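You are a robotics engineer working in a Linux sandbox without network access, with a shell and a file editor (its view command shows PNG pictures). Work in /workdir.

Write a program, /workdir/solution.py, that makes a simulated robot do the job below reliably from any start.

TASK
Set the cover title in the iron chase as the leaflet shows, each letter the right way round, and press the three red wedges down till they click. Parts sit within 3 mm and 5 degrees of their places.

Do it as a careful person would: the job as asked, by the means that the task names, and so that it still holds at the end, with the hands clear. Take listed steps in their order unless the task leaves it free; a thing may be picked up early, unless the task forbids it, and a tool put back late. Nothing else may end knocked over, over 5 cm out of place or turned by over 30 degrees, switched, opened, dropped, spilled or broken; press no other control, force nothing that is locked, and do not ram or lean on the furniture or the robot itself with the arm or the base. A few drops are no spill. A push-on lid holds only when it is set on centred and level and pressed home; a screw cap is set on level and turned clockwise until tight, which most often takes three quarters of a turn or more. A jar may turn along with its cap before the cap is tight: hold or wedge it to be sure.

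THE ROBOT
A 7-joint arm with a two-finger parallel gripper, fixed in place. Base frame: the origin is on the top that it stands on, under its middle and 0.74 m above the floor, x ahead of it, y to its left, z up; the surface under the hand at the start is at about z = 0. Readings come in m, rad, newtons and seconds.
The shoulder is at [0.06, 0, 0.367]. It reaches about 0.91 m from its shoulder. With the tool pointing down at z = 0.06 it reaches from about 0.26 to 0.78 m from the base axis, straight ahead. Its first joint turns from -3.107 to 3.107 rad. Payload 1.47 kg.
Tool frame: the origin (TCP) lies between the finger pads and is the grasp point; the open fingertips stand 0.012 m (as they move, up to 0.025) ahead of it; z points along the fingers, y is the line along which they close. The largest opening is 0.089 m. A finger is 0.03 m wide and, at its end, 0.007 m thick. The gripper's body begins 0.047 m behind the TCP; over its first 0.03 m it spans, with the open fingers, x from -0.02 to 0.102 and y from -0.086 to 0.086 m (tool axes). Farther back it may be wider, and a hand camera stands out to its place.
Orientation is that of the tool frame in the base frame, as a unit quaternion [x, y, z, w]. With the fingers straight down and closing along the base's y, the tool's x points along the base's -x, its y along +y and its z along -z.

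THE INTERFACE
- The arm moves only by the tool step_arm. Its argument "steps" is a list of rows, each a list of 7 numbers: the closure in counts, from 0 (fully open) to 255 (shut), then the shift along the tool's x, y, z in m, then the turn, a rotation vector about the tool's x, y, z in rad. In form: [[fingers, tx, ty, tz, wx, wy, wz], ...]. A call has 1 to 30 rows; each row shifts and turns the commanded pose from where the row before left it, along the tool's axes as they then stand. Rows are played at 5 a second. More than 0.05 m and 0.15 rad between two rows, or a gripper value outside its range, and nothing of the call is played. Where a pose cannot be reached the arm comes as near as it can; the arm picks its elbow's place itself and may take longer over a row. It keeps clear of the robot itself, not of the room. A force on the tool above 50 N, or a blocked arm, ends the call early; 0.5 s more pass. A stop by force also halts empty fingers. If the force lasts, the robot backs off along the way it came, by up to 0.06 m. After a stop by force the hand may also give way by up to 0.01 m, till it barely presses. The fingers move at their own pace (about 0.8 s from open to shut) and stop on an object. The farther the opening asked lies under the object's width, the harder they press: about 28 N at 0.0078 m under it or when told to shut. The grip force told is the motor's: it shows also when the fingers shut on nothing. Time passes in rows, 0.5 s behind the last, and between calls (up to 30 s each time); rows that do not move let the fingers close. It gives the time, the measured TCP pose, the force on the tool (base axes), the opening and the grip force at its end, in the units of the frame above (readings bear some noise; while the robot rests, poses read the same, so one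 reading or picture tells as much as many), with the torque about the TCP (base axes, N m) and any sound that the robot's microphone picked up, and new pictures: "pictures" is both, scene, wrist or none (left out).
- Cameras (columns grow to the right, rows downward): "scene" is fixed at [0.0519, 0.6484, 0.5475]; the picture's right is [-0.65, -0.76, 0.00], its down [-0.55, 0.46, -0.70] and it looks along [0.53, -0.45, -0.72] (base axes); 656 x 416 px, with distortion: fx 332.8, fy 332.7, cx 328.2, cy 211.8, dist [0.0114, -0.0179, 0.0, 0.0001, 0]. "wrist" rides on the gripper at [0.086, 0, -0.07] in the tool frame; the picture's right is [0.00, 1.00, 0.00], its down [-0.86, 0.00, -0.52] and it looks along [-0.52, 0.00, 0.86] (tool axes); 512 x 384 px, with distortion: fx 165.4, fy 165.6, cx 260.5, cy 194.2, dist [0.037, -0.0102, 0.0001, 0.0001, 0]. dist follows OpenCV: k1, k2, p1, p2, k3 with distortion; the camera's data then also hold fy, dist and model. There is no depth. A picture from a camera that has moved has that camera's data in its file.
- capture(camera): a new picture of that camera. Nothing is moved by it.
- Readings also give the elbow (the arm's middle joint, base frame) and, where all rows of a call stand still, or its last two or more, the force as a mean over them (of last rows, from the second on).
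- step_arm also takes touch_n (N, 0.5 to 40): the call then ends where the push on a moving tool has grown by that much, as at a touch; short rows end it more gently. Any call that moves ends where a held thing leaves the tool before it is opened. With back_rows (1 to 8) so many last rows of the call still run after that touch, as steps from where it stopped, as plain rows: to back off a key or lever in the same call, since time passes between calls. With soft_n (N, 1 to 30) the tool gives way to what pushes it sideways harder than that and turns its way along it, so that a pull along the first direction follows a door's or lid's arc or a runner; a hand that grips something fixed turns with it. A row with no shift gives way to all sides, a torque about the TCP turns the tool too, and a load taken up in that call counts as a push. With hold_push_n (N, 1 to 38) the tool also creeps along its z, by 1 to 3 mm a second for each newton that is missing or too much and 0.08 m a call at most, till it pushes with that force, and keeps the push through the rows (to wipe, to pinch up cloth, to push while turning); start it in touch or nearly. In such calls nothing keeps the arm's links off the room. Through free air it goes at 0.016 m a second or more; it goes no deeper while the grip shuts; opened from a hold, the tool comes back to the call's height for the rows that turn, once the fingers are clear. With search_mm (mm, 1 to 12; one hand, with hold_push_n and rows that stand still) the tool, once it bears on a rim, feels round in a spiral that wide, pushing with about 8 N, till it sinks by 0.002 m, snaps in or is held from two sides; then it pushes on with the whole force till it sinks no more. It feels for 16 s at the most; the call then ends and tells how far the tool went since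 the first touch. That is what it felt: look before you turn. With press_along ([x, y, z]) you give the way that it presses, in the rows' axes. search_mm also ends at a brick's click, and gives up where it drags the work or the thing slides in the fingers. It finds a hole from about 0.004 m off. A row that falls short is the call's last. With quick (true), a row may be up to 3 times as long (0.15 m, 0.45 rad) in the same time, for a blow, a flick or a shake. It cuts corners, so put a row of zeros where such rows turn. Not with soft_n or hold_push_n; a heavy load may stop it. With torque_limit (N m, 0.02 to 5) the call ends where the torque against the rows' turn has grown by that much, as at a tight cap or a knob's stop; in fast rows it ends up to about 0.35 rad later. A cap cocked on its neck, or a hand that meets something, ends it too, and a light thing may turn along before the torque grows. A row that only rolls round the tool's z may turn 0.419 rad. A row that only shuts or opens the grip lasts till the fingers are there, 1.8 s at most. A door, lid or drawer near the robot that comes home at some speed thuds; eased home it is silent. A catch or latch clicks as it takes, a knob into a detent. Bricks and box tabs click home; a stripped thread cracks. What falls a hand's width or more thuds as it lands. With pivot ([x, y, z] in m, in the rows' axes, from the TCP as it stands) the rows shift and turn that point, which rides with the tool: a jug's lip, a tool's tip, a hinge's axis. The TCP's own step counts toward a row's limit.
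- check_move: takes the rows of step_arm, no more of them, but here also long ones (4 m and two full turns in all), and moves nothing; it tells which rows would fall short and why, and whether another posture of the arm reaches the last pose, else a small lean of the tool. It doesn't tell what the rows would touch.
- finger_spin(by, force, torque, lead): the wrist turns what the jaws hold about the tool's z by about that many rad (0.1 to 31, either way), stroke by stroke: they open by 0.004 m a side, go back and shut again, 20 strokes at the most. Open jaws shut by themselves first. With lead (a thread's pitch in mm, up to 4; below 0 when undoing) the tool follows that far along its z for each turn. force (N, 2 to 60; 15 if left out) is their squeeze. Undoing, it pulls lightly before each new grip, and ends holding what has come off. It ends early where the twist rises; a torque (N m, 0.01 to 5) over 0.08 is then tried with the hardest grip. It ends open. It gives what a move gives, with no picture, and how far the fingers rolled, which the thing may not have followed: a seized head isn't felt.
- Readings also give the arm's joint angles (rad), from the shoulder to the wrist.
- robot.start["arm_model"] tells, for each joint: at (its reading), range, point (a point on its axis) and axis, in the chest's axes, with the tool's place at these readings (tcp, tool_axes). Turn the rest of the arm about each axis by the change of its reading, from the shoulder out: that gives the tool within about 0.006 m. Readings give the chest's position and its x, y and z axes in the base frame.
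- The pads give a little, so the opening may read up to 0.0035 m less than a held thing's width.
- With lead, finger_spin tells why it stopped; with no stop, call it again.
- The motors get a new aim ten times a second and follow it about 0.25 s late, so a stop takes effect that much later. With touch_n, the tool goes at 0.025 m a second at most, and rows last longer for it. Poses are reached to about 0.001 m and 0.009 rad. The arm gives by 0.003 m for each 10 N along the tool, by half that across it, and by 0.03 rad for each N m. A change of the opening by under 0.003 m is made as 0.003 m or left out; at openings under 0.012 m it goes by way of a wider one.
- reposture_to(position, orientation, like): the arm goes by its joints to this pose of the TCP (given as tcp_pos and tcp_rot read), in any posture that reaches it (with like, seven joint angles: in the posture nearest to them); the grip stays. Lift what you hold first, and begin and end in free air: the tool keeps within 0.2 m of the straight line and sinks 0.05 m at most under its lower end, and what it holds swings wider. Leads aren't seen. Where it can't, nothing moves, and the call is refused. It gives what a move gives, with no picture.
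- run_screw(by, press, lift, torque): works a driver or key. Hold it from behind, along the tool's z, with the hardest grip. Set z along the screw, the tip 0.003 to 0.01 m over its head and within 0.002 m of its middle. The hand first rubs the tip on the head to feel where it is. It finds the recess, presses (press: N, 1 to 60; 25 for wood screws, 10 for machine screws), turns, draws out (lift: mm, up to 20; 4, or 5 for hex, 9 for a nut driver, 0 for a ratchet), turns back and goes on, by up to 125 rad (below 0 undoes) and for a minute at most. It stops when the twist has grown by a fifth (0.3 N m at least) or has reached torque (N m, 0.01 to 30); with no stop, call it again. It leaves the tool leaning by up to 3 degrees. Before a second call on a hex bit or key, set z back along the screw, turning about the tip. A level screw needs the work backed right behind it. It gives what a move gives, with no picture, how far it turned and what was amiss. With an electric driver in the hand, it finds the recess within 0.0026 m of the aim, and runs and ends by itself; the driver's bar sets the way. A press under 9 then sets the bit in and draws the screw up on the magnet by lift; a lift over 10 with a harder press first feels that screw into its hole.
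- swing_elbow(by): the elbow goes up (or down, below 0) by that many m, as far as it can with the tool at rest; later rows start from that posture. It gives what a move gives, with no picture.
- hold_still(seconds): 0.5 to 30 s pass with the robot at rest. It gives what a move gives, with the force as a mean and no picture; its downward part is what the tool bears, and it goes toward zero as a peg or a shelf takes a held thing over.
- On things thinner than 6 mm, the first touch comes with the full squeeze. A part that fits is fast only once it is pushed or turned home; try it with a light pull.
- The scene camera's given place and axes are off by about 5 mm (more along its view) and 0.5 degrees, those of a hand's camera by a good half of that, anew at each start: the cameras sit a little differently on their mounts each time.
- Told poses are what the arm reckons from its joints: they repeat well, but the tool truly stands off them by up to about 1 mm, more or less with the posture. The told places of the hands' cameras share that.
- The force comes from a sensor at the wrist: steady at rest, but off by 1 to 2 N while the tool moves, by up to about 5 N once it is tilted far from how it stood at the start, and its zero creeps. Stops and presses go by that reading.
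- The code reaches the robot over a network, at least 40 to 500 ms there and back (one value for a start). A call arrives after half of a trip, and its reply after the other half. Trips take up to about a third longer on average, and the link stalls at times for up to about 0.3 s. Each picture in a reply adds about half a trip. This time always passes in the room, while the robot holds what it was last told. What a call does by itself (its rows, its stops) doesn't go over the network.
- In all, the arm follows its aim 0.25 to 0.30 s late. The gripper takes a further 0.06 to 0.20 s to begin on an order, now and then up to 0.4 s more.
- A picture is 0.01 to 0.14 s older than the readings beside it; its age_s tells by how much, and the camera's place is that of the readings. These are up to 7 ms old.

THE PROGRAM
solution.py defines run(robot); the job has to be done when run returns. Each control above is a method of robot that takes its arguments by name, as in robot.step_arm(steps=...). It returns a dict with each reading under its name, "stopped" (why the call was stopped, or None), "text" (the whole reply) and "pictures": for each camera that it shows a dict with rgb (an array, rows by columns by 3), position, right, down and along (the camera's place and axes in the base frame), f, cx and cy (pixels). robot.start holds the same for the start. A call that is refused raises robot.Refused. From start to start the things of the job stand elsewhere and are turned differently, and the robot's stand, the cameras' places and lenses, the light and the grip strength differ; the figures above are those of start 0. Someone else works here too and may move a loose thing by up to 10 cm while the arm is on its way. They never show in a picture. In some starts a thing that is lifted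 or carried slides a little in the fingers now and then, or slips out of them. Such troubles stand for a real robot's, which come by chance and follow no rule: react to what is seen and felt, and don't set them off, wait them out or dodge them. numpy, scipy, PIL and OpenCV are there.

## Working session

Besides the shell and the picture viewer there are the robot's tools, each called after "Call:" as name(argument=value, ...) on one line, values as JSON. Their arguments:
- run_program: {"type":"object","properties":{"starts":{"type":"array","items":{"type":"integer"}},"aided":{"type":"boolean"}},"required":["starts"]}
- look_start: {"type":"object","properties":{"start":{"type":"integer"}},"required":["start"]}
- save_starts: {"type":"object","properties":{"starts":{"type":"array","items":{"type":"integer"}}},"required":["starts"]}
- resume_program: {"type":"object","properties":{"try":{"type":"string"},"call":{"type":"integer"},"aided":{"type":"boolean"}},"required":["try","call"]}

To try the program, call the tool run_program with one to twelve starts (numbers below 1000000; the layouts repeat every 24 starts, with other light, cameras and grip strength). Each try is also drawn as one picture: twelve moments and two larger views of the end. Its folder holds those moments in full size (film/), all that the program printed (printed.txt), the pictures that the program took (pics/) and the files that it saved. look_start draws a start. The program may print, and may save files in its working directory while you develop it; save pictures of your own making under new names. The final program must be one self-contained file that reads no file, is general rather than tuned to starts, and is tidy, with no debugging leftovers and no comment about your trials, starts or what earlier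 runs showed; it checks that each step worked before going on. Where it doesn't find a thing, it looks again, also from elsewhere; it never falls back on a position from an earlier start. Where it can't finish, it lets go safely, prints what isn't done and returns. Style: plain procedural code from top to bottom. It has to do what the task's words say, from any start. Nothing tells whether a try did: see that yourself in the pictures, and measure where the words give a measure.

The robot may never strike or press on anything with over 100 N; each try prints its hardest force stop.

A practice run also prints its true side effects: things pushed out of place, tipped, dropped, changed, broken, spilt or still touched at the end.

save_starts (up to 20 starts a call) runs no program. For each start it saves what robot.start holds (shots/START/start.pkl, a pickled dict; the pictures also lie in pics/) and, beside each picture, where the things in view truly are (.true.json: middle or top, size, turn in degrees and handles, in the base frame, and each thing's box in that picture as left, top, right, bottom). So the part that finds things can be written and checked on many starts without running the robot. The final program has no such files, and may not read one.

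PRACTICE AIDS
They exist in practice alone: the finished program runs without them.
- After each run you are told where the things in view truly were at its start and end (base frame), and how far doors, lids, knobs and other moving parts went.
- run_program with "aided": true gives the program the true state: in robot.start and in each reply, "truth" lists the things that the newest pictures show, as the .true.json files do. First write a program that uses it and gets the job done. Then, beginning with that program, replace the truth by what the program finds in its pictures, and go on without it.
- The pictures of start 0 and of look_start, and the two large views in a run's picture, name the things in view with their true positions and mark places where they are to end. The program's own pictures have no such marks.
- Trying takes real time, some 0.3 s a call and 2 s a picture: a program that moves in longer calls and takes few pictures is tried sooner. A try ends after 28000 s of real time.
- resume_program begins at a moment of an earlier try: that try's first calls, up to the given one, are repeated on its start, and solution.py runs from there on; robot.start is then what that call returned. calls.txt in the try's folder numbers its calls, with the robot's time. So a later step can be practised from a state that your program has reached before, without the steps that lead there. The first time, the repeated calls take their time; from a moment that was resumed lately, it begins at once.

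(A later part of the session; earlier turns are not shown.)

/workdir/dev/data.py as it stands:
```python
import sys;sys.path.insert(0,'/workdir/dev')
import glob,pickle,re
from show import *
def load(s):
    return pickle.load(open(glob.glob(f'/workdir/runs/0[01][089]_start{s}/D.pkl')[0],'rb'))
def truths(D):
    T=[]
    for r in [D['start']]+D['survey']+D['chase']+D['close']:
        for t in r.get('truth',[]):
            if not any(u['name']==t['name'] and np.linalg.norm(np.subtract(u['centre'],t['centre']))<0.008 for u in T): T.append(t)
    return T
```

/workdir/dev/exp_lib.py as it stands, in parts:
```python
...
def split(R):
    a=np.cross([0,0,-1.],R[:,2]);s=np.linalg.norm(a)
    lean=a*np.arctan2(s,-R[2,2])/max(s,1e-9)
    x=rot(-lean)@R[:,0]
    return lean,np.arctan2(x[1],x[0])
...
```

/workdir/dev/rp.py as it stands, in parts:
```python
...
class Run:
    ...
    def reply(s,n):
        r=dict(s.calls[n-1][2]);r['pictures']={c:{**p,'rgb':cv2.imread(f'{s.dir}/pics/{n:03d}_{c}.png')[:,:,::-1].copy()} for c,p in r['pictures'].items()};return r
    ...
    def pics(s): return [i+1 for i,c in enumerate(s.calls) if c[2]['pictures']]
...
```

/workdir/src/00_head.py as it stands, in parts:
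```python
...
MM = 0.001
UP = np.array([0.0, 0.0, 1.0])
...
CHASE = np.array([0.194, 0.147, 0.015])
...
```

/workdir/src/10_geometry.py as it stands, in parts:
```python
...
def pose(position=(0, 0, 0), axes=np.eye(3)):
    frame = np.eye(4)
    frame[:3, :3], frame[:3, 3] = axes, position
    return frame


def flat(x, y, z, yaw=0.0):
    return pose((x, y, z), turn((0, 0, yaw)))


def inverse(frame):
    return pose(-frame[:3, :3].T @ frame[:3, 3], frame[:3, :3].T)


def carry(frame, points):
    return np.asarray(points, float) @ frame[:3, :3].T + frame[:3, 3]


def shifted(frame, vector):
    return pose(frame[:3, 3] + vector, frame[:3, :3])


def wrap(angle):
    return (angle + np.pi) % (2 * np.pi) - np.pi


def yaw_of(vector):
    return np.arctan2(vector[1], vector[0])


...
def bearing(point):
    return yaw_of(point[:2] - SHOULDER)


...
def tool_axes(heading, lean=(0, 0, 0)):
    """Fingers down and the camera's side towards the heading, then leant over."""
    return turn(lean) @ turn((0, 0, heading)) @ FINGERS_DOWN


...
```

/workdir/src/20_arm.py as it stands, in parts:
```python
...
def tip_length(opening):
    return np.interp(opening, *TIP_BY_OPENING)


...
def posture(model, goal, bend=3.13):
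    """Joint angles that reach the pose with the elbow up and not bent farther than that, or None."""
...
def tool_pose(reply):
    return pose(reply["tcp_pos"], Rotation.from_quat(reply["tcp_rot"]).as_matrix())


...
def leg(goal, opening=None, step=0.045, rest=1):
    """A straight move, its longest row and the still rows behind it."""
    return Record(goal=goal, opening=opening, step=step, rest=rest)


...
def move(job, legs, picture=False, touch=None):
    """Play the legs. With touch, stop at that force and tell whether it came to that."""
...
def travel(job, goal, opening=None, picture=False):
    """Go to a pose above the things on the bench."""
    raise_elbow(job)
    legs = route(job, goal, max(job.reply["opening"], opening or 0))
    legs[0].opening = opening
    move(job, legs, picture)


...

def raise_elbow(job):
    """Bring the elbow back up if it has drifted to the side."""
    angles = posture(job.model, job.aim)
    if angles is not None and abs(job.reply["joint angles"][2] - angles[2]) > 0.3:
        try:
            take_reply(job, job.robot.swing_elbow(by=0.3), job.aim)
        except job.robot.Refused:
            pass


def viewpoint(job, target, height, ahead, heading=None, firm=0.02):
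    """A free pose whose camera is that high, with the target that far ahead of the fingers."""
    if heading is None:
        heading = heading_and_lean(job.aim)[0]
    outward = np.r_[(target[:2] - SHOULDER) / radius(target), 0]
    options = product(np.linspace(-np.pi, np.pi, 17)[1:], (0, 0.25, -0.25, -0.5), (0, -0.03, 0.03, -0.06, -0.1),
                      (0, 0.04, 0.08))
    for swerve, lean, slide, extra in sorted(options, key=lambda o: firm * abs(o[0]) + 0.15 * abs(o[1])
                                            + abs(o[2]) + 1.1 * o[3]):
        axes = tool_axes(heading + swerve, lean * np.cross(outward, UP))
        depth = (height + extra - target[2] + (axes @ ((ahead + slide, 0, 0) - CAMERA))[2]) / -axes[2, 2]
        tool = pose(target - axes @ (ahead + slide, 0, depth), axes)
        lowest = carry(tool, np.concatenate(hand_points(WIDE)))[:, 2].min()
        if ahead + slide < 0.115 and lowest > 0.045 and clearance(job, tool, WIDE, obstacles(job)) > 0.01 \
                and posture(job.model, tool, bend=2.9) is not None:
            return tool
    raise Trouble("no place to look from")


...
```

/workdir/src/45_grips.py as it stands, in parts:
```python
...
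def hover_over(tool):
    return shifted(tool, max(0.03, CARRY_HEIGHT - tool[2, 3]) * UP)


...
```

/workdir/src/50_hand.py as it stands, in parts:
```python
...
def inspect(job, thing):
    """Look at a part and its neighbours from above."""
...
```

```bash
cd /workdir; cat dev/dbg.py dev/rp.py dev/build.py dev/env.py dev/show.py; ls runs/012_start56 runs/012_start56/pics; sed -n 1,80p runs/012_start56/log.txt
```

```text
import pickle, time, traceback, copy
_LOG = open('log.txt', 'w', buffering=1); _J = [None]; _CALLS = []; _SNAP = {}; _T0 = time.time(); _DEPTH = [0]
np.set_printoptions(precision=1, suppress=True, linewidth=200, floatmode='fixed')
def _log(*a):
    j = _J[0]
    _LOG.write('%4d %6.1f %s%s\n' % (len(_CALLS), j.reply['time_s'] if j else 0, ' ' * _DEPTH[0], ' '.join(str(x) for x in a)))
class _Robot:
    def __init__(s, r): s.r = r; s.start = r.start; s.Refused = r.Refused
    def __getattr__(s, n):
        f = getattr(s.r, n)
        def g(**k):
            out = f(**k)
            slim = {**out, 'pictures': {c: {a: b for a, b in p.items() if a != 'rgb'} for c, p in out.get('pictures', {}).items()}}
            _CALLS.append((n, k, slim))
            if out.get('stopped') or out.get('heard') or 'out of reach' in out['text']:
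                extra = [l for l in out['text'].split('\n') if 'out of reach' in l]
                _log('  !', n, (out.get('stopped') or '')[:90], out.get('heard') or '', np.array(out['contact_force']), *extra)
            if n != 'step_arm': _log('  .', n, np.round(out['joint angles'], 2).tolist())
            return out
        return g
def _desc(x):
    if isinstance(x, Record) and hasattr(x, 'kind'):
        return '<%s>' % x.kind if not hasattr(x, 'frame') else '[%s %s up%s]' % (x.kind, x.frame[:3, 3] * 1e3, x.frame[2, :3])
    return ''
def _wrap(name, after=None, before=None, quiet=False):
    f = globals()[name]
    def g(*a, **k):
        if not quiet: _log(name, *[d for d in map(_desc, a) if d])
        b = before(*a, **k) if before else None
        _DEPTH[0] += 1
        try: out = f(*a, **k)
        except Trouble as e:
            if not getattr(e, 'seen', 0): e.seen = 1; _log('TROUBLE in', name, ':', e); _TR.append(str(e))
            raise
        finally: _DEPTH[0] -= 1
        if after: after(out, b, *a, **k)
        return out
    globals()[name] = g
_TR = []
def _snap(job, *a):
    _SNAP[len(_CALLS)] = pickle.dumps(Record(**{k: v for k, v in vars(job).items() if k not in ('robot', 'reply')}).__dict__)
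def _rel(a, b):
    d = inverse(a) @ b; return '%s %s' % (d[:3, 3] * 1e3, np.degrees(turn_vector(d[:3, :3])))
def _state(job):
    return ' '.join('%s%s' % (s.kind[:2], np.r_[miss_of(job, t, s)[0][:2] * 1e3, np.degrees(miss_of(job, t, s)[1])]) for s in job.slots for t in [part_in(job, s)] if t)
def _slotlog(out, b, job, slot):
    t = part_in(job, slot)
    _log('  -> miss', *((miss_of(job, t, slot)[0] * 1e3, '%.1f deg' % np.degrees(miss_of(job, t, slot)[1])) if t else ('NONE',)), 'things', len(job.things))
for _n in ('survey_again', 'look_round', 'identify', 'stage', 'set_in', 'put_down', 'press', 'recover', 'free_hand', 'inspect'): _wrap(_n)
for _n in ('pick', 'travel', 'check_hold', 'push_poses'): _wrap(_n, quiet=True)
_wrap('forget')
_wrap('advance', before=_snap)
_wrap('press', before=_snap, quiet=True)
_wrap('survey', after=lambda o, b, job: _log('mount', _rel(np.eye(4), job.mount), 'missing', unaccounted(job, STOCK), len(job.things)))
_wrap('scan', quiet=True, before=lambda job, *a: (len(job.things), unaccounted(job, STOCK)), after=lambda o, b, job, *a: _log('scan for', b[1] if b[0] else '', 'found', *[_desc(t) for t in job.things[b[0]:] if b[0]]))
_wrap('refresh', quiet=True, before=lambda j, v, t: t.frame, after=lambda o, b, j, v, t: _log('refresh', _rel(b, t.frame)))
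_wrap('measure_hold', quiet=True, before=lambda j, v: j.held.frame, after=lambda o, b, j, v: _log('in hand', (j.held.frame[:3, 3] - b[:3, 3]) @ j.tool[:3, :3] * 1e3, np.degrees(turn_vector(j.held.frame[:3, :3] @ b[:3, :3].T) @ j.tool[:3, :3])))
_wrap('follow_chase', quiet=True, before=lambda j, v: j.chase, after=lambda o, b, j, v: _log('chase', _rel(b, j.chase), 'match %.2f' % chase_match(j, v, j.chase)[1]))
_wrap('take', quiet=True, after=lambda o, b, j, t, g: _log('took: opening %.1f width %.1f q %s' % (j.reply['opening'] * 1e3, g.width * 1e3, np.array(j.reply['joint angles']))))
_wrap('lower', quiet=True, after=lambda o, b, j, g: _log('lowered: off', (j.tool[:3, 3] - g[:3, 3]) @ j.chase[:3, :3] * 1e3, np.degrees(turn_vector(j.tool[:3, :3] @ g[:3, :3].T)), 'q', np.array(j.reply['joint angles'])))
_wrap('push', after=lambda o, b, j, t, s, w: _log('  pushed to', miss_of(j, t, s)[0] * 1e3, 'force', np.array(_CALLS[-2][2]['contact_force']) @ j.chase[:3, :3]))
_wrap('look_at_slot', quiet=True, after=_slotlog)
_begin, _run, _survey = begin, run, survey
def begin(robot):
    job = _J[0] = _begin(robot)
    return job
RESUME = None
def survey(job):
    if RESUME is None: return _survey(job)
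    state = pickle.loads(pickle.load(open('/workdir/runs/%s/dbg.pkl' % RESUME[0], 'rb'))['snap'][RESUME[1]])
    state.pop('model'); vars(job).update(state)
def run(robot):
    try: _run(_Robot(robot))
    except Exception: _log(traceback.format_exc()); print(traceback.format_exc()[-700:])
    finally:
        job = _J[0]
        if job.chase is not None: _log('END', _state(job), [s.clicked for s in job.slots[-3:]])
        print('real %.0f s, sim %.0f s, troubles %d' % (time.time() - _T0, job.reply['time_s'], len(_TR)))
        pickle.dump({'calls': _CALLS, 'snap': _SNAP}, open('dbg.pkl', 'wb'))
import sys;sys.path.insert(0,'/workdir/dev')
from env import *
class Run:
    def __init__(s,n):
        s.dir=glob.glob(f'/workdir/runs/{n}*')[0];d=pickle.load(open(s.dir+'/dbg.pkl','rb'));s.calls,s.snap=d['calls'],d['snap']
    def reply(s,n):
        r=dict(s.calls[n-1][2]);r['pictures']={c:{**p,'rgb':cv2.imread(f'{s.dir}/pics/{n:03d}_{c}.png')[:,:,::-1].copy()} for c,p in r['pictures'].items()};return r
    def job(s,n):
        k=max(k for k in s.snap if k<=n);j=Record(**pickle.loads(s.snap[k]));j.reply=s.reply(k);j.robot=None;return j
    def view(s,job,n): return view_of(job,s.reply(n))
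    def pics(s): return [i+1 for i,c in enumerate(s.calls) if c[2]['pictures']]
    def show(s,job,n,scale=2,crop=None):
        v=s.view(job,n);return draw(v,[(form_of('chase',0.004),job.chase)]+[(form_of(t.kind,0.002),t.frame) for t in job.things],scale,crop)
import glob,sys
def source(): return ''.join(open(f).read() for f in sorted(glob.glob('/workdir/src/*.py')))
if __name__=='__main__':
    s=source()
    for extra in sys.argv[1:]: s+='\n\n'+open(f'/workdir/dev/{extra}.py').read()
    compile(s,'solution.py','exec');open('/workdir/solution.py','w').write(s);print(len(s.splitlines()),'lines')
import sys;sys.path.insert(0,'/workdir/dev')
import data,build,glob,pickle,time
from show import br,grid
from data import load,truths
for _f in sorted(glob.glob('/workdir/src/*.py')): exec(compile(open(_f).read(),_f,'exec'))
np.set_printoptions(precision=2,suppress=True,linewidth=160)
def V(job,r):
    job.reply=r;job.tool=tool_pose(r);return view_of(job,r)
def tframe(t): return flat(*t['centre'],np.radians(t['yaw']))
def draw(view,items,scale=2,crop=None):
    im=cv2.resize(br(view.rgb),None,fx=scale,fy=scale,interpolation=cv2.INTER_CUBIC)
    for form,frame,*rest in items:
        P,pl,n,sh=trace(view,form,frame)
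        for p in pl[sh>0.05]:
            q=(p+0.5+0.5j)*scale-0.5-0.5j
            if 0<=q.real<im.shape[1] and 0<=q.imag<im.shape[0]: cv2.circle(im,(int(q.real*8),int(q.imag*8)),6,(255,0,255),-1,cv2.LINE_AA,3)
        if rest:
            q=pixels(view,frame[:3,3])*scale
            if abs(q)<5000: cv2.putText(im,rest[0],(int(q.real)+15,int(q.imag)-15),0,0.55,(255,0,0),2)
    if crop is not None:
        c,h=crop;q=pixels(view,np.array(c))*scale
        return cv2.getRectSubPix(im,(h,h),(float(q.real),float(q.imag)))
    return im[:int(310*scale)]
MO=pickle.load(open('/workdir/tmp/mounts.pkl','rb'))
def setup(s,calibrated=True):
    D=load(s);job=Record(mount=MO[s][0].copy() if calibrated else np.eye(4),chase=None,things=[])
    scene=view_of(job,D['start'],'scene');job.mat=D['mat'];job.leaflet=job.mat@pose((0,0.18,0))
    sv=[view_of(job,r) for r in D['survey']]
    return D,job,scene,sv
def tint(job,views):
    P=carry(job.mat,np.array(list(product(np.linspace(-.42,.42,40),np.linspace(-.14,.14,14),[MAT[2]]))))
    return np.median(np.concatenate([sample(v.chroma,pixels(v,P))[sample(v.free,pixels(v,P))>0.9] for v in views]),0)
import sys;sys.path.insert(0,'/workdir/dev')
from geo import *
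def br(im,g=0.65):
    im=im[:,:,::-1].astype(float);return (np.clip(im/np.percentile(im,99.5),0,1)**g*255).astype(np.uint8)
def grid(I,n,f='tmp/a.png'):
    h=max(i.shape[0] for i in I);w=max(i.shape[1] for i in I)
    I=[cv2.copyMakeBorder(i,0,h-i.shape[0],0,w-i.shape[1],0) for i in I]
    while len(I)%n: I.append(np.zeros_like(I[0]))
    cv2.imwrite(f,np.vstack([np.hstack(I[i:i+n]) for i in range(0,len(I),n)]))
runs/012_start56:
calls.txt
dbg.pkl
film
film.png
log.txt
pics
printed.txt
solution.py

runs/012_start56/pics:
000_scene.json
000_scene.png
000_wrist.json
000_wrist.png
002_wrist.json
002_wrist.png
004_wrist.json
004_wrist.png
005_wrist.json
005_wrist.png
006_wrist.json
006_wrist.png
008_wrist.json
008_wrist.png
009_wrist.json
009_wrist.png
010_wrist.json
010_wrist.png
012_wrist.json
012_wrist.png
014_wrist.json
014_wrist.png
017_wrist.json
017_wrist.png
019_wrist.json
019_wrist.png
022_wrist.json
022_wrist.png
025_wrist.json
025_wrist.png
026_wrist.json
026_wrist.png
029_wrist.json
029_wrist.png
033_wrist.json
033_wrist.png
035_wrist.json
035_wrist.png
042_wrist.json
042_wrist.png
055_wrist.json
055_wrist.png
058_wrist.json
058_wrist.png
067_wrist.json
067_wrist.png
069_wrist.json
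069_wrist.png
078_wrist.json
078_wrist.png
080_wrist.json
080_wrist.png
089_wrist.json
089_wrist.png
091_wrist.json
091_wrist.png
099_wrist.json
099_wrist.png
101_wrist.json
101_wrist.png
110_wrist.json
110_wrist.png
111_wrist.json
111_wrist.png
117_wrist.json
117_wrist.png
118_wrist.json
118_wrist.png
124_wrist.json
124_wrist.png
125_wrist.json
125_wrist.png
131_wrist.json
131_wrist.png
132_wrist.json
132_wrist.png
138_wrist.json
138_wrist.png
139_wrist.json
139_wrist.png
145_wrist.json
145_wrist.png
146_wrist.json
146_wrist.png
152_wrist.json
152_wrist.png
153_wrist.json
153_wrist.png
   0    0.0 survey
   1    0.0    . reposture_to [0.78, -0.19, 0.06, 2.39, 0.01, 0.94, -1.51]
  10   20.4     ! swing_elbow   [-0.4 -0.3  0.3] out of reach, approached as far as the arm can: row 1
  10   20.4     . swing_elbow [0.85, 0.01, -0.3, 2.63, 0.0, 0.5, -0.0]
  12   23.2     ! swing_elbow   [0.0 0.1 0.2] out of reach, approached as far as the arm can: row 1
  12   23.2     . swing_elbow [0.56, -0.18, -0.47, 2.82, -0.17, 0.49, 0.13]
  14   26.3     ! swing_elbow   [ 0.2  0.3 -0.1] out of reach, approached as far as the arm can: row 1
  14   26.3     . swing_elbow [0.68, -0.23, -0.44, 2.65, -0.09, 1.2, 0.09]
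  16   31.2     ! swing_elbow   [0.0 0.3 0.2] out of reach, approached as far as the arm can: row 1
  16   31.2     . swing_elbow [-0.12, -0.4, -0.4, 2.89, -0.15, 0.88, 1.04]
  18   35.3     ! swing_elbow   [ 0.0 -0.1  0.4] out of reach, approached as far as the arm can: row 1
  18   35.3     . swing_elbow [0.13, -0.11, -0.49, 2.76, -0.12, 0.49, 0.09]
  21   46.4     ! swing_elbow   [-0.2 -0.2  0.1] out of reach, approached as far as the arm can: row 1
  21   46.4     . swing_elbow [0.27, 0.12, 0.57, 2.76, -0.22, 0.29, 0.17]
  22   51.5  scan for  found
  22   51.5 mount [2.6 0.2 7.7] [ 0.2 -0.0  0.0] missing [] 23
  22   51.5 advance <long bar>
  22   51.5  inspect [long bar [300.0  60.6  14.9] up[ 0.0 -0.0  1.0]]
  23   51.5      ! swing_elbow   [-0.4 -0.1 -0.3] out of reach, approached as far as the arm can: row 1
  23   51.5      . swing_elbow [0.06, 0.36, 0.66, 2.46, -0.51, 0.44, -1.83]
  24   65.2   refresh [0.2 0.1 0.1] [ 0.0 -0.0 -0.0]
  24   65.2  set_in [long bar [300.2  60.4  14.9] up[0.0 0.0 1.0]] <long bar>
  25   65.2       ! swing_elbow   [-0.3  0.0  0.1] out of reach, approached as far as the arm can: row 1
  25   65.2       . swing_elbow [-0.57, 0.05, 0.59, 2.81, -0.1, 0.29, -2.48]
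  26   68.4    refresh [ 0.1 -0.1 -0.0] [-0.0 -0.0  0.1]
  29   76.1    took: opening 14.7 width 15.0 q [-0.6  0.0  0.9  3.0 -0.0  0.1 -1.5]
  30   76.1      ! swing_elbow   [-0.4  0.0 -0.3] out of reach, approached as far as the arm can: row 1
  30   76.1      . swing_elbow [-0.63, 0.01, 0.86, 3.02, -0.04, 0.12, -1.49]
  31   79.3   in hand [-0.4 -0.0  0.6] [ 0.0 -0.1 -0.0]
  31   79.3   chase [ 0.0  0.3 -0.0] [ 0.0 -0.0 -0.1] match 0.76
  32   79.3      ! step_arm stopped in row 20: the force on the tool changed by as much as was asked; the commanded po  [-0.3 -0.3  0.4]
  32   84.3   lowered: off [-0.0  0.2 -0.7] [0.1 0.0 0.2] q [ 0.3  0.5  0.4  2.4 -0.7  0.3 -0.2]
  34   87.2  push [long bar [334.5 305.1  18.0] up[ 0.0 -0.0  1.0]] <long bar>
  35   87.2      ! swing_elbow   [-0.4  0.0 -0.3] out of reach, approached as far as the arm can: row 1
  35   87.2      . swing_elbow [0.42, 0.4, 0.36, 2.44, -0.41, 0.36, -0.43]
  37   89.6     ! step_arm stopped in row 14: the force on the tool changed by as much as was asked; the commanded po  [ 0.1 -0.8  0.6]
  37   93.1   TROUBLE in push : the fingers met something behind the long bar
  37   93.1 recover
  37   93.1  free_hand
  38   93.1     . hold_still [0.52, 0.48, 0.27, 2.45, -0.5, 0.26, -0.31]
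  39   95.9  look_round
  40   95.9      ! swing_elbow   [-0.5 -0.1  0.0] out of reach, approached as far as the arm can: row 1
  40   95.9      . swing_elbow [0.44, 0.38, 0.37, 2.48, -0.42, 0.34, -0.38]
  42   98.3      ! swing_elbow   [-0.6 -0.3 -0.1] out of reach, approached as far as the arm can: row 1
  42   98.3      . swing_elbow [0.15, 0.04, 0.54, 2.74, -0.06, 0.37, -0.83]
  43  100.7   chase [ 0.2 -0.1  0.0] [-0.0  0.0  0.1] match 0.77
  43  100.7 advance <long bar>
  43  100.7  push [long bar [334.0 304.8  18.1] up[0.0 0.0 1.0]] <long bar>
  44  100.7      ! swing_elbow   [-0.5 -0.7 -0.2] out of reach, approached as far as the arm can: row 1
  44  100.7      . swing_elbow [0.27, 0.23, 0.56, 2.51, -0.28, 0.45, -0.79]
  46  103.7     ! step_arm stopped in row 14: the force on the tool changed by as much as was asked; the commanded po  [-0.4 -0.4  0.4]
  46  107.1   TROUBLE in push : the fingers met something behind the long bar
  46  107.1 recover
  46  107.1  free_hand
  47  107.1     . hold_still [0.5, 0.48, 0.28, 2.46, -0.52, 0.26, -0.32]
  48  109.9  look_round
  49  109.9      ! swing_elbow   [-0.4 -0.1 -0.1] out of reach, approached as far as the arm can: row 1
  49  109.9      . swing_elbow [0.42, 0.38, 0.38, 2.49, -0.43, 0.33, -0.38]
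  51  112.4      ! swing_elbow   [-0.4 -0.2 -0.3] out of reach, approached as far as the arm can: row 1
  51  112.4      . swing_elbow [0.12, 0.04, 0.56, 2.74, -0.07, 0.37, -0.82]
  52  114.9   chase [-0.0 -0.2 -0.0] [ 0.0  0.0 -0.0] match 0.77
  52  114.9 advance <long bar>
  52  114.9  push [long bar [334.6 305.0  18.0] up[0.0 0.0 1.0]] <long bar>
  53  114.9      ! swing_elbow   [-0.2 -0.2  0.1] out of reach, approached as far as the arm can: row 1
  53  114.9      . swing_elbow [0.25, 0.23, 0.58, 2.51, -0.3, 0.44, -0.78]
  55  117.8     ! step_arm stopped in row 14: the force on the tool changed by as much as was asked; the commanded po  [-0.2 -0.6  0.5]
  55  121.3   TROUBLE in push : the fingers met something behind the long bar
  55  121.3 recover
  55  121.3  free_hand
  56  121.3     . hold_still [0.49, 0.48, 0.3, 2.45, -0.53, 0.27, -0.31]
  57  124.1  look_round
  58  124.1      ! swing_elbow   [-0.4 -0.4 -0.1] out of reach, approached as far as the arm can: row 1
  58  124.1      . swing_elbow [0.41, 0.38, 0.39, 2.48, -0.44, 0.34, -0.38]
  60  126.5      ! swing_elbow   [-0.3 -0.4 -0.3] out of reach, approached as far as the arm can: row 1
  60  126.5      . swing_elbow [0.1, 0.04, 0.58, 2.74, -0.06, 0.37, -0.83]
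  61  128.9   chase [-0.1  0.0  0.0] [-0.0 -0.0 -0.0] match 0.78
  61  128.9 advance <long bar>
  61  128.9  push [long bar [335.1 305.8  18.1] up[0.0 0.0 1.0]] <long bar>
  62  128.9      ! swing_elbow   [-0.2 -0.3 -0.2] out of reach, approached as far as the arm can: row 1
  62  128.9      . swing_elbow [0.24, 0.24, 0.6, 2.5, -0.31, 0.46, -0.77]
```

```bash
cd /workdir; sed -n 1,45p runs/012_start56/calls.txt | cut -c1-160; cat > tmp/q1.py <<'E'
import sys;sys.path.insert(0,'/workdir/dev')
from rp import *
R=Run('012')
j=pickle.loads(R.snap[43]);ch=j['chase']
for n in range(31,40):
    name,k,r=R.calls[n-1];T=inverse(ch)@tool_pose(r)
    print(n,name,len(k.get('steps',[])),k.get('touch_n'),T[:3,3]*1e3,'z',r['tcp_pos'][2]*1e3,'tip',(r['tcp_pos'][2]-tip_length(r['opening']))*1e3,'op',r['opening']*1e3,T[:3,1],r['stopped'])
print(np.array(R.calls[36][1]['steps'])*1e3)
print(R.calls[36][2]['text'])
E
python tmp/q1.py
```

```text
1 3.2 s reposture_to
2 6.5 s step_arm
3 8.6 s step_arm
4 10.5 s step_arm
5 12.4 s step_arm
6 14.5 s step_arm
7 16.4 s step_arm
8 18.1 s step_arm
9 20.4 s step_arm
10 21.4 s swing_elbow
11 23.2 s step_arm
12 24.4 s swing_elbow
13 26.3 s step_arm
14 27.4 s swing_elbow
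15 31.2 s step_arm
16 32.4 s swing_elbow
17 35.3 s step_arm
18 38.8 s swing_elbow
19 42.2 s step_arm
20 46.4 s step_arm
21 47.4 s swing_elbow
22 51.5 s step_arm
23 62.7 s swing_elbow
24 65.2 s step_arm
25 66.4 s swing_elbow
26 68.4 s step_arm
27 72.2 s step_arm
28 73.7 s step_arm
29 76.1 s step_arm
30 77.0 s swing_elbow
31 79.3 s step_arm
32 84.3 s step_arm
33 85.4 s step_arm
34 87.2 s step_arm
35 88.6 s swing_elbow
36 89.6 s step_arm
37 93.1 s step_arm
38 94.2 s hold_still
39 95.9 s step_arm
40 96.8 s swing_elbow
41 98.3 s step_arm
42 99.3 s swing_elbow
43 100.7 s step_arm
44 102.2 s swing_elbow
45 103.7 s step_arm
31 step_arm 8 None [-15.87  33.58  68.2 ] z 81.69999999999999 tip 56.878181818181815 op 14.7 [-0.  1. -0.] None
32 step_arm 20 3.5 [-15.47  34.38  27.3 ] z 40.800000000000004 tip 15.978181818181822 op 14.7 [-0.  1. -0.] stopped in row 20: the force on the tool changed by as much as was asked; the commanded pose now lies on the row's line, as far along as the tool got
33 step_arm 2 None [-14.67  34.08  27.2 ] z 40.7 tip 15.82 op 17.9 [-0.  1. -0.] None
34 step_arm 6 None [-14.87  33.68  60.9 ] z 74.39999999999999 tip 49.519999999999996 op 17.9 [-0.  1. -0.] None
35 swing_elbow 0 None [-15.27  34.28  61.1 ] z 74.6 tip 49.72 op 17.9 [-0.  1. -0.] None
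36 step_arm 2 None [-15.68  16.68  68.7 ] z 82.19999999999999 tip 58.1 op 0.0 [0.01 1.   0.  ] None
37 step_arm 14 4 [-16.28  16.38  30.  ] z 43.5 tip 19.4 op 0.0 [0.01 1.   0.  ] stopped in row 14: the force on the tool changed by as much as was asked; the commanded pose now lies on the row's line, as far along as the tool got
38 hold_still 0 None [-16.38  16.38  30.  ] z 43.5 tip 19.4 op 0.0 [0.01 1.   0.  ] None
39 step_arm 5 None [-16.48  16.58  60.8 ] z 74.30000000000001 tip 50.20000000000001 op 0.0 [0.01 1.   0.  ] None
[[255000.        0.01     -0.        4.7       0.        0.23     -0.38]
 [255000.        0.01     -0.        4.7       0.        0.23     -0.38]
 [255000.        0.01     -0.        4.7       0.        0.23     -0.38]
 [255000.        0.01     -0.        4.7       0.        0.23     -0.38]
 [255000.        0.01     -0.        4.7      -0.        0.23     -0.38]
 [255000.        0.        0.        0.       -0.       -0.        0.  ]
 [255000.        0.       -0.        2.57      0.       -0.       -0.  ]
 [255000.        0.        0.        2.57      0.        0.        0.  ]
 [255000.        0.        0.        2.57      0.        0.        0.  ]
 [255000.        0.        0.        2.57      0.        0.        0.  ]
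 [255000.        0.        0.        2.57      0.        0.        0.  ]
 [255000.        0.        0.        2.57      0.        0.        0.  ]
 [255000.        0.        0.        2.57      0.        0.        0.  ]
 [255000.        0.        0.        0.       -0.       -0.        0.  ]]
time_s: 93.1
tcp_pos: [0.3165, 0.3056, 0.0435]
tcp_rot: [0.709, 0.705, -0.001, 0.001]
contact_force: [0.1, -0.8, 0.6]
wrist_torque: [0.06, 0.01, 0.01]
opening: 0.0
grip_force: 22.9
joint angles: [0.518, 0.475, 0.271, 2.452, -0.504, 0.262, -0.314]
elbow: [0.2089, 0.1009, 0.604]
joints allow a turn about the tool's z of: [4.538, -3.142]
chest position: [-0.0001, 0.0001, 0.3669]
chest axes: [[1.0, 0.0, 0.0], [0.0, 1.0, 0.0], [0.0, 0.0, 1.0]]
stopped in row 14: the force on the tool changed by as much as was asked; the commanded pose now lies on the row's line, as far along as the tool got
```

```bash
cd /workdir; grep -E "push \[|miss|stopped in" runs/012_start56/log.txt | cut -c1-200 | sed 's/the force on the tool changed by as much as was asked; the commanded po//'; cat runs/012_start56/printed.txt | head -20; ls runs/012_start56/film; cat dev/exp_lib.py | head -80
```

```text
  22   51.5 mount [2.6 0.2 7.7] [ 0.2 -0.0  0.0] missing [] 23
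  32   79.3      ! step_arm stopped in row 20:   [-0.3 -0.3  0.4]
  34   87.2  push [long bar [334.5 305.1  18.0] up[ 0.0 -0.0  1.0]] <long bar>
  37   89.6     ! step_arm stopped in row 14:   [ 0.1 -0.8  0.6]
  43  100.7  push [long bar [334.0 304.8  18.1] up[0.0 0.0 1.0]] <long bar>
  46  103.7     ! step_arm stopped in row 14:   [-0.4 -0.4  0.4]
  52  114.9  push [long bar [334.6 305.0  18.0] up[0.0 0.0 1.0]] <long bar>
  55  117.8     ! step_arm stopped in row 14:   [-0.2 -0.6  0.5]
  61  128.9  push [long bar [335.1 305.8  18.1] up[0.0 0.0 1.0]] <long bar>
  64  131.9     ! step_arm stopped in row 14:   [-0.6 -0.5  0.1]
  70  143.1  push [long bar [335.6 306.4  18.1] up[0.0 0.0 1.0]] <long bar>
  73  146.1     ! step_arm stopped in row 14:   [-0.4 -0.5  0.5]
  79  157.2  push [long bar [335.9 306.7  18.0] up[0.0 0.0 1.0]] <long bar>
  82  160.8     ! step_arm stopped in row 13:   [-0.7 -1.3  1.0]
  87  171.3  push [long bar [336.0 307.4  18.1] up[0.0 0.0 1.0]] <long bar>
  89  173.3     ! step_arm stopped in row 14:   [-0.3 -0.3 -0.3]
  93  182.6  push [long bar [336.2 307.3  18.1] up[0.0 0.0 1.0]] <long bar>
  95  184.7     ! step_arm stopped in row 13:   [ 0.0 -0.8 -0.1]
  99  194.1  push [long bar [336.4 307.3  18.1] up[0.0 0.0 1.0]] <long bar>
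 101  196.1     ! step_arm stopped in row 14:   [-0.5 -0.2  0.0]
 105  205.4  push [long bar [336.6 307.4  18.0] up[0.0 0.0 1.0]] <long bar>
 107  207.4     ! step_arm stopped in row 13:   [-0.4 -0.4 -0.1]
 111  216.5  push [long bar [336.5 307.4  18.0] up[0.0 0.0 1.0]] <long bar>
 113  218.6     ! step_arm stopped in row 14:   [-0.5 -0.5  0.2]
 117  227.8  push [long bar [336.4 307.2  18.1] up[0.0 0.0 1.0]] <long bar>
 119  229.7     ! step_arm stopped in row 14:   [-0.5 -0.6  1.4]
Stopped: the long bar could not be got into its place.
real 232 s, sim 239 s, troubles 12
00_0s.png
01_18s.png
02_39s.png
03_51s.png
04_74s.png
05_93s.png
06_110s.png
07_132s.png
08_159s.png
09_178s.png
10_211s.png
11_239s.png
import numpy as np, pickle, cv2
from scipy.spatial.transform import Rotation as Rot
np.set_printoptions(precision=4,suppress=True,linewidth=160)
def rot(w): return Rot.from_rotvec(w).as_matrix()
def wrap(a): return (a+np.pi)%(2*np.pi)-np.pi
def pose(r): return np.array(r['tcp_pos']),Rot.from_quat(r['tcp_rot']).as_matrix()
def down(yaw): return rot([0,0,yaw])@np.diag([1.,-1,-1])
def counts(o): return float(np.clip(255*(1-o/0.089),0,255))
def azim(p): return np.arctan2(p[1],p[0]-0.06)
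def split(R):
    a=np.cross([0,0,-1.],R[:,2]);s=np.linalg.norm(a)
    lean=a*np.arctan2(s,-R[2,2])/max(s,1e-9)
    x=rot(-lean)@R[:,0]
    return lean,np.arctan2(x[1],x[0])
def rows_to(S,p1,R1,g,step=0.045,turn=0.13):
    p0,R0=S['p'],S['R'];l0,h0=split(R0);l1,h1=split(R1)
    q7=S['r']['joint angles'][6]
    h0=azim(p0)-(q7+wrap(azim(p0)-h0-q7));h1=azim(p1)-wrap(azim(p1)-h1)
    n=int(max(1,np.ceil(np.linalg.norm(p1-p0)/step),np.ceil((abs(h1-h0)+np.linalg.norm(l1-l0))/turn)))
    out=[];R=R0
    for i in range(1,n+1):
        Rn=rot(l0+(l1-l0)*i/n)@down(h0+(h1-h0)*i/n)
        out.append([g,*(R.T@(p1-p0)/n),*Rot.from_matrix(R.T@Rn).as_rotvec()]);R=Rn
    return [[float(x) for x in r] for r in out]
def go(robot,S,p,R,o=0.089,pictures='none',step=0.045,dwell=1,**kw):
    p=np.array(p,float);g=counts(o)
    rows=rows_to(S,p,R,g,step)+[[g,0,0,0,0,0,0]]*dwell
    while rows:
        r=S['r']=robot.step_arm(steps=rows[:30],pictures=pictures if len(rows)<=30 else 'none',**kw);rows=rows[30:]
        if r['stopped']: break
        if 'out of reach' in r['text']: print(r['text']);raise SystemExit
    pm,Rm=pose(r)
    S['log'].append(' '.join(map(str,(r['time_s'],pm,'err',((pm-p)*1000).round(1),Rot.from_matrix(R.T@Rm).as_rotvec().round(3),'q37',r['joint angles'][2],r['joint angles'][6],'o',r['opening'],r['contact_force'],(r['stopped'] or '')[:20],[l for l in r['text'].split('\n') if 'ound' in l or 'click' in l]))))
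    S['p'],S['R']=(pm,R) if r['stopped'] else (p,R)
    if pictures!='none': S['L'].append(r)
    return r
def begin(robot):
    p,R=pose(robot.start);return {'r':robot.start,'p':p,'R':R,'L':[],'log':[]}
def end(S):
    pickle.dump(S['L'],open('L.pkl','wb'));open('log.txt','w').write('\n'.join(S['log']))
```

View /workdir/runs/012_start56/film.png

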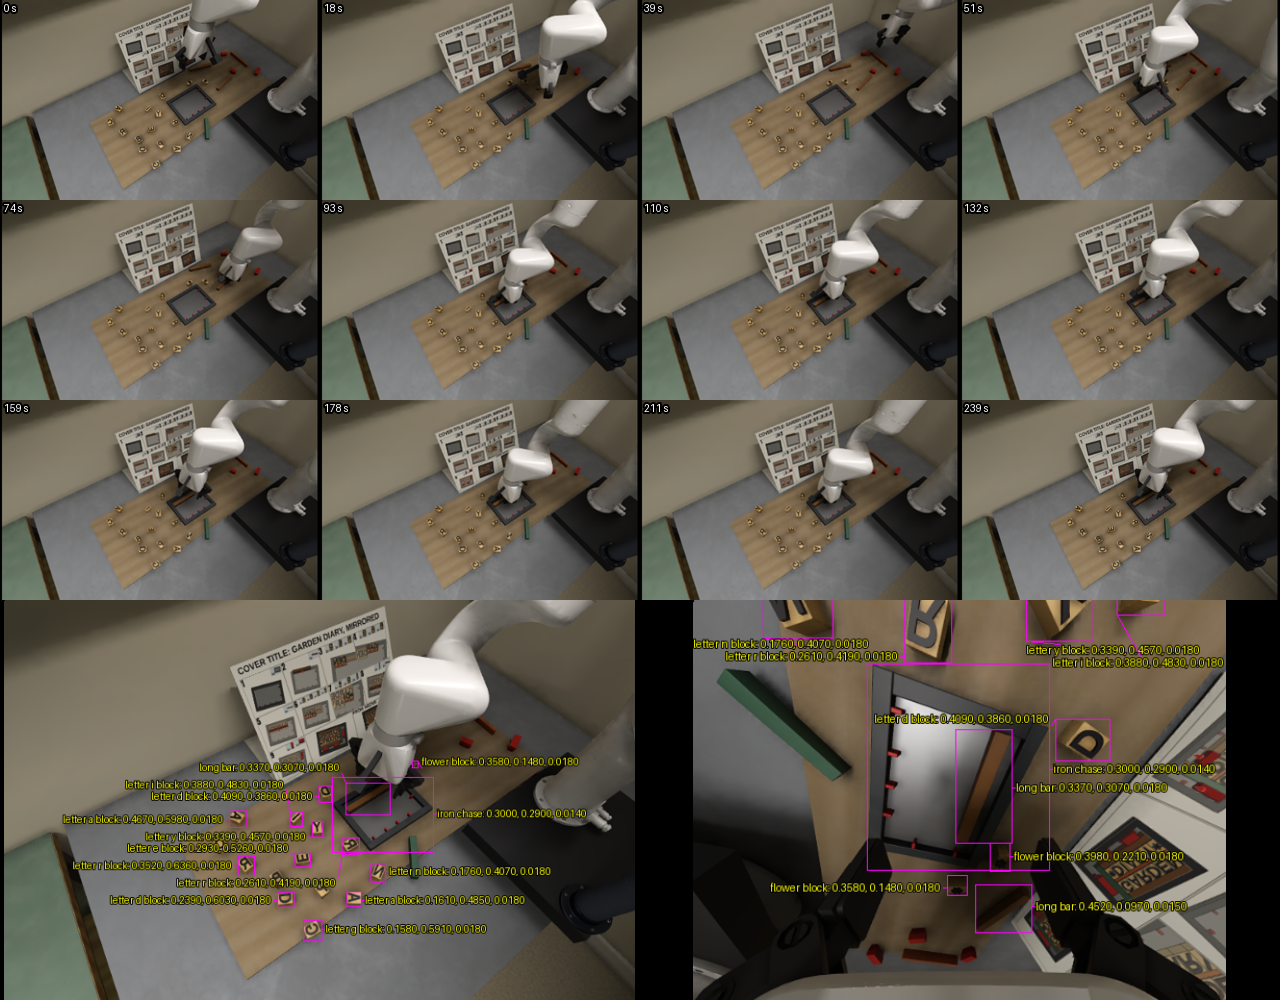

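```bash
cd /workdir
python - <<'E'
import re
s=open('dev/rp.py').read()
s=s.replace("""cv2.imread(f'{s.dir}/pics/{n:03d}_{c}.png')""","""cv2.imread(s.file(n))""")
s=s.replace("    def job(s,n):","""    def file(s,n): return sorted(glob.glob(s.dir+'/pics/*_wrist.png'),key=lambda f:int(f.split('/')[-1].split('_')[0]))[::-1][s.pics()[::-1].index(n)]
    def job(s,n):""")
open('dev/rp.py','w').write(s)
s=open('src/20_arm.py').read()
a=s.index('def raise_elbow');b=s.index('def viewpoint')
s=s[:a]+s[b:]
s=s.replace("    raise_elbow(job)\n","")
open('src/20_arm.py','w').write(s)
E
cat > dev/exp1.py <<'E'
RESUME=('012_start56',43)
def set_form(job):
    base=job.chase
    for axis,ds in ((1,(0,5,6,7,8,9,10,11,12,13,14,15)),(0,(12,14,15,16,17,18))):
        head=yaw_of(base[:3,0])+(0 if axis==1 else np.pi/2)
        if posture(job.model,pose(carry(base,(0,0.085,0.05)),tool_axes(head))) is None or abs(wrap(bearing(base[:3,3])-head))>1.6: head+=np.pi
        for i,d in enumerate(ds):
            p=carry(base,(-0.005,CHASE[1]/2+d*MM,0));p[2]=0.021+0.0241+0.004
            T=pose(p,tool_axes(head))
            if i==0: travel(job,hover_over(T),0.0)
            move(job,[leg(T,0.0,step=0.005,rest=2)])
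            hit=move(job,[leg(shifted(T,-0.021*UP),step=0.0007)],touch=2.5)
            L=inverse(base)@job.tool
            print(axis,d,'d %.1f overlap %.1f'%((L[1,3]-CHASE[1]/2)*1e3,21+24.1-job.tool[2,3]*1e3),hit,np.array(job.reply['contact_force'])@base[:3,:3])
            move(job,[leg(T,step=0.005,rest=0)])
        move(job,[leg(hover_over(T),step=0.01)])
E
python dev/build.py dbg exp1
```

```text
1883 lines
```

Call:
resume_program(try="012_start56", call=43)

```text
start 56: the program ran to its end; ended at 248 s after 60 calls; force stops 0; side effects: none; picture: runs/013_start56/film.png
truly, at the start (base frame, m): iron chase middle [0.3, 0.29, 0.014], turned -90.0 degrees; letter n block middle [0.176, 0.407, 0.018], turned -150.0 degrees; letter e block middle [0.293, 0.526, 0.018], turned 157.0 degrees; letter d block middle [0.409, 0.386, 0.018], turned -102.0 degrees; letter r block middle [0.352, 0.636, 0.018], turned -82.0 degrees; letter a block middle [0.467, 0.598, 0.018], turned 120.0 degrees; letter g block middle [0.158, 0.591, 0.018], turned 173.0 degrees; flower block middle [0.398, 0.221, 0.018], turned -176.0 degrees; letter y block middle [0.339, 0.457, 0.018], turned -121.0 degrees; letter r block middle [0.261, 0.419, 0.018], turned 177.0 degrees; letter a block middle [0.161, 0.485, 0.018], turned 144.0 degrees; letter i block middle [0.388, 0.483, 0.018], turned 14.0 degrees; letter d block middle [0.239, 0.603, 0.018], turned -28.0 degrees; flower block middle [0.358, 0.148, 0.018], turned 108.0 degrees; long bar middle [0.452, 0.097, 0.015], turned 73.0 degrees; long bar middle [0.3, 0.061, 0.015], turned 101.0 degrees
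truly, at the end (base frame, m): iron chase middle [0.3, 0.29, 0.014], turned -90.0 degrees; letter n block middle [0.176, 0.407, 0.018], turned -150.0 degrees; letter e block middle [0.293, 0.526, 0.018], turned 157.0 degrees; letter d block middle [0.409, 0.386, 0.018], turned -102.0 degrees; letter r block middle [0.352, 0.636, 0.018], turned -82.0 degrees; letter a block middle [0.467, 0.598, 0.018], turned 120.0 degrees; letter g block middle [0.158, 0.591, 0.018], turned 173.0 degrees; flower block middle [0.398, 0.221, 0.018], turned -176.0 degrees; letter y block middle [0.339, 0.457, 0.018], turned -121.0 degrees; letter r block middle [0.261, 0.419, 0.018], turned 177.0 degrees; letter a block middle [0.161, 0.485, 0.018], turned 144.0 degrees; letter i block middle [0.388, 0.483, 0.018], turned 14.0 degrees; letter d block middle [0.239, 0.603, 0.018], turned -28.0 degrees; flower block middle [0.358, 0.148, 0.018], turned 108.0 degrees; long bar middle [0.452, 0.097, 0.015], turned 73.0 degrees; long bar middle [0.334, 0.306, 0.018], turned 90.0 degrees
1 0 d 0.4 overlap -0.2 True [ 0.5 -0.5  0.5]
1 5 d 6.0 overlap 0.3 True [0.3 0.7 0.4]
1 6 d 7.2 overlap 7.5 True [0.3 0.4 0.8]
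1 7 d 7.0 overlap 7.5 True [ 0.3 -0.0 -0.1]
1 8 d 7.7 overlap 7.5 True [ 0.3 -0.4  0.2]
1 9 d 9.1 overlap 7.5 True [ 0.6 -0.3  0.2]
1 10 d 9.8 overlap 7.4 True [ 0.2 -0.0 -0.0]
1 11 d 10.4 overlap 7.7 True [ 0.3 -0.5  0.1]
1 12 d 12.2 overlap 7.5 True [ 0.3 -0.4 -0.2]
1 13 d 13.0 overlap 14.6 True [ 0.7 -0.3 -0.0]
1 14 d 14.1 overlap 14.6 True [ 0.3 -0.7  0.3]
1 15 d 15.3 overlap 14.6 True [ 0.4 -0.3  0.1]
0 12 d 12.3 overlap -0.3 True [ 0.4 -0.2 -0.0]
0 14 d 13.9 overlap -0.2 True [-0.1 -0.2 -0.5]
0 15 d 14.8 overlap 14.6 True [ 0.4 -0.2  0.3]
0 16 d 17.2 overlap 14.6 True [ 0.5 -0.3  0.4]
0 17 d 16.5 overlap 14.5 True [ 0.3 -0.5  0.3]
0 18 d 17.9 overlap 14.5 True [0.4 0.1 0.0]
real 234 s, sim 248 s, troubles 0
```

```bash
cd /workdir
cat > dev/exp1.py <<'E'
RESUME=('012_start56',43)
def probe(job,base,local,head,top,depth,first):
    p=carry(base,local);p[2]=top+0.0241+0.004
    T=pose(p,tool_axes(head))
    if first: travel(job,hover_over(T),0.0)
    move(job,[leg(T,0.0,step=0.005,rest=2)])
    hit=move(job,[leg(shifted(T,-(depth+0.004)*UP),step=0.001)],touch=2.5)
    L=inverse(base)@job.tool
    print('at',L[:2,3]*1e3,'overlap %.1f'%(top*1e3+24.1-job.tool[2,3]*1e3),hit)
    move(job,[leg(T,step=0.005,rest=0)])
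    return T
def hd(base,extra):
    head=yaw_of(base[:3,0])+extra
    return head+np.pi if abs(wrap(bearing(base[:3,3])-head))>1.6 else head
def set_form(job):
    base=job.chase
    print('corner: edge x=97, y=73.5')
    for i,x in enumerate((110,107,104,101,98)):
        T=probe(job,base,(-x*MM,-CHASE[1]/2-10*MM,0),hd(base,0),0.021,0.012,i==0)
    move(job,[leg(hover_over(T),step=0.01)])
    thing=min((t for t in job.things if t.kind=='D'),key=lambda t:np.linalg.norm(t.frame[:2,3]-(0.239,0.603)))
    inspect(job,thing);base=thing.frame
    print('block end at 15')
    for i,d in enumerate((0,4,5.8,10,11.5,14,15,17,19,21,24)):
        T=probe(job,base,(0,(15+d)*MM,0),hd(base,0),0.029,0.0215,i==0)
    move(job,[leg(hover_over(T),step=0.01)])
E
python dev/build.py dbg exp1
```

```text
1893 lines
```

Call:
resume_program(try="012_start56", call=43)

```text
start 56: the program ran to its end; ended at 233 s after 55 calls; force stops 0; side effects: none; picture: runs/014_start56/film.png
truly, at the start (base frame, m): iron chase middle [0.3, 0.29, 0.014], turned -90.0 degrees; letter n block middle [0.176, 0.407, 0.018], turned -150.0 degrees; letter e block middle [0.293, 0.526, 0.018], turned 157.0 degrees; letter d block middle [0.409, 0.386, 0.018], turned -102.0 degrees; letter r block middle [0.352, 0.636, 0.018], turned -82.0 degrees; letter a block middle [0.467, 0.598, 0.018], turned 120.0 degrees; letter g block middle [0.158, 0.591, 0.018], turned 173.0 degrees; flower block middle [0.398, 0.221, 0.018], turned -176.0 degrees; letter y block middle [0.339, 0.457, 0.018], turned -121.0 degrees; letter r block middle [0.261, 0.419, 0.018], turned 177.0 degrees; letter a block middle [0.161, 0.485, 0.018], turned 144.0 degrees; letter i block middle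 [0.388, 0.483, 0.018], turned 14.0 degrees; letter d block middle [0.239, 0.603, 0.018], turned -28.0 degrees; flower block middle [0.358, 0.148, 0.018], turned 108.0 degrees; long bar middle [0.452, 0.097, 0.015], turned 73.0 degrees; long bar middle [0.3, 0.061, 0.015], turned 101.0 degrees
truly, at the end (base frame, m): iron chase middle [0.3, 0.29, 0.014], turned -90.0 degrees; letter n block middle [0.176, 0.407, 0.018], turned -150.0 degrees; letter e block middle [0.293, 0.526, 0.018], turned 157.0 degrees; letter d block middle [0.409, 0.386, 0.018], turned -102.0 degrees; letter r block middle [0.352, 0.636, 0.018], turned -82.0 degrees; letter a block middle [0.467, 0.598, 0.018], turned 120.0 degrees; letter g block middle [0.158, 0.591, 0.018], turned 173.0 degrees; flower block middle [0.398, 0.221, 0.018], turned -176.0 degrees; letter y block middle [0.339, 0.457, 0.018], turned -121.0 degrees; letter r block middle [0.261, 0.419, 0.018], turned 177.0 degrees; letter a block middle [0.161, 0.485, 0.018], turned 144.0 degrees; letter i block middle [0.388, 0.483, 0.018], turned 14.0 degrees; letter d block middle [0.239, 0.602, 0.018], turned -29.0 degrees; flower block middle [0.358, 0.148, 0.018], turned 108.0 degrees; long bar middle [0.452, 0.097, 0.015], turned 73.0 degrees; long bar middle [0.334, 0.306, 0.018], turned 90.0 degrees
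corner: edge x=97, y=73.5
at [-109.8  -83.2] overlap 13.1 False
at [-106.9  -83.2] overlap 12.5 False
at [-104.7  -84.1] overlap 10.7 True
at [-101.2  -83.5] overlap 7.9 True
at [-97.7 -83.7] overlap 7.6 True
block end at 15
at [ 0.3 16.0] overlap -0.7 True
at [-0.7 18.7] overlap 0.0 True
at [ 0.2 20.8] overlap 2.4 True
at [ 0.2 25.6] overlap 7.2 True
at [-0.6 26.8] overlap 10.4 True
at [ 0.2 28.5] overlap 21.9 False
at [ 0.1 29.4] overlap 22.1 False
at [ 0.4 32.5] overlap 22.2 False
at [ 0.4 34.4] overlap 22.1 False
at [-0.1 36.5] overlap 22.1 False
at [ 0.1 38.7] overlap 22.2 False
real 128 s, sim 233 s, troubles 0
```

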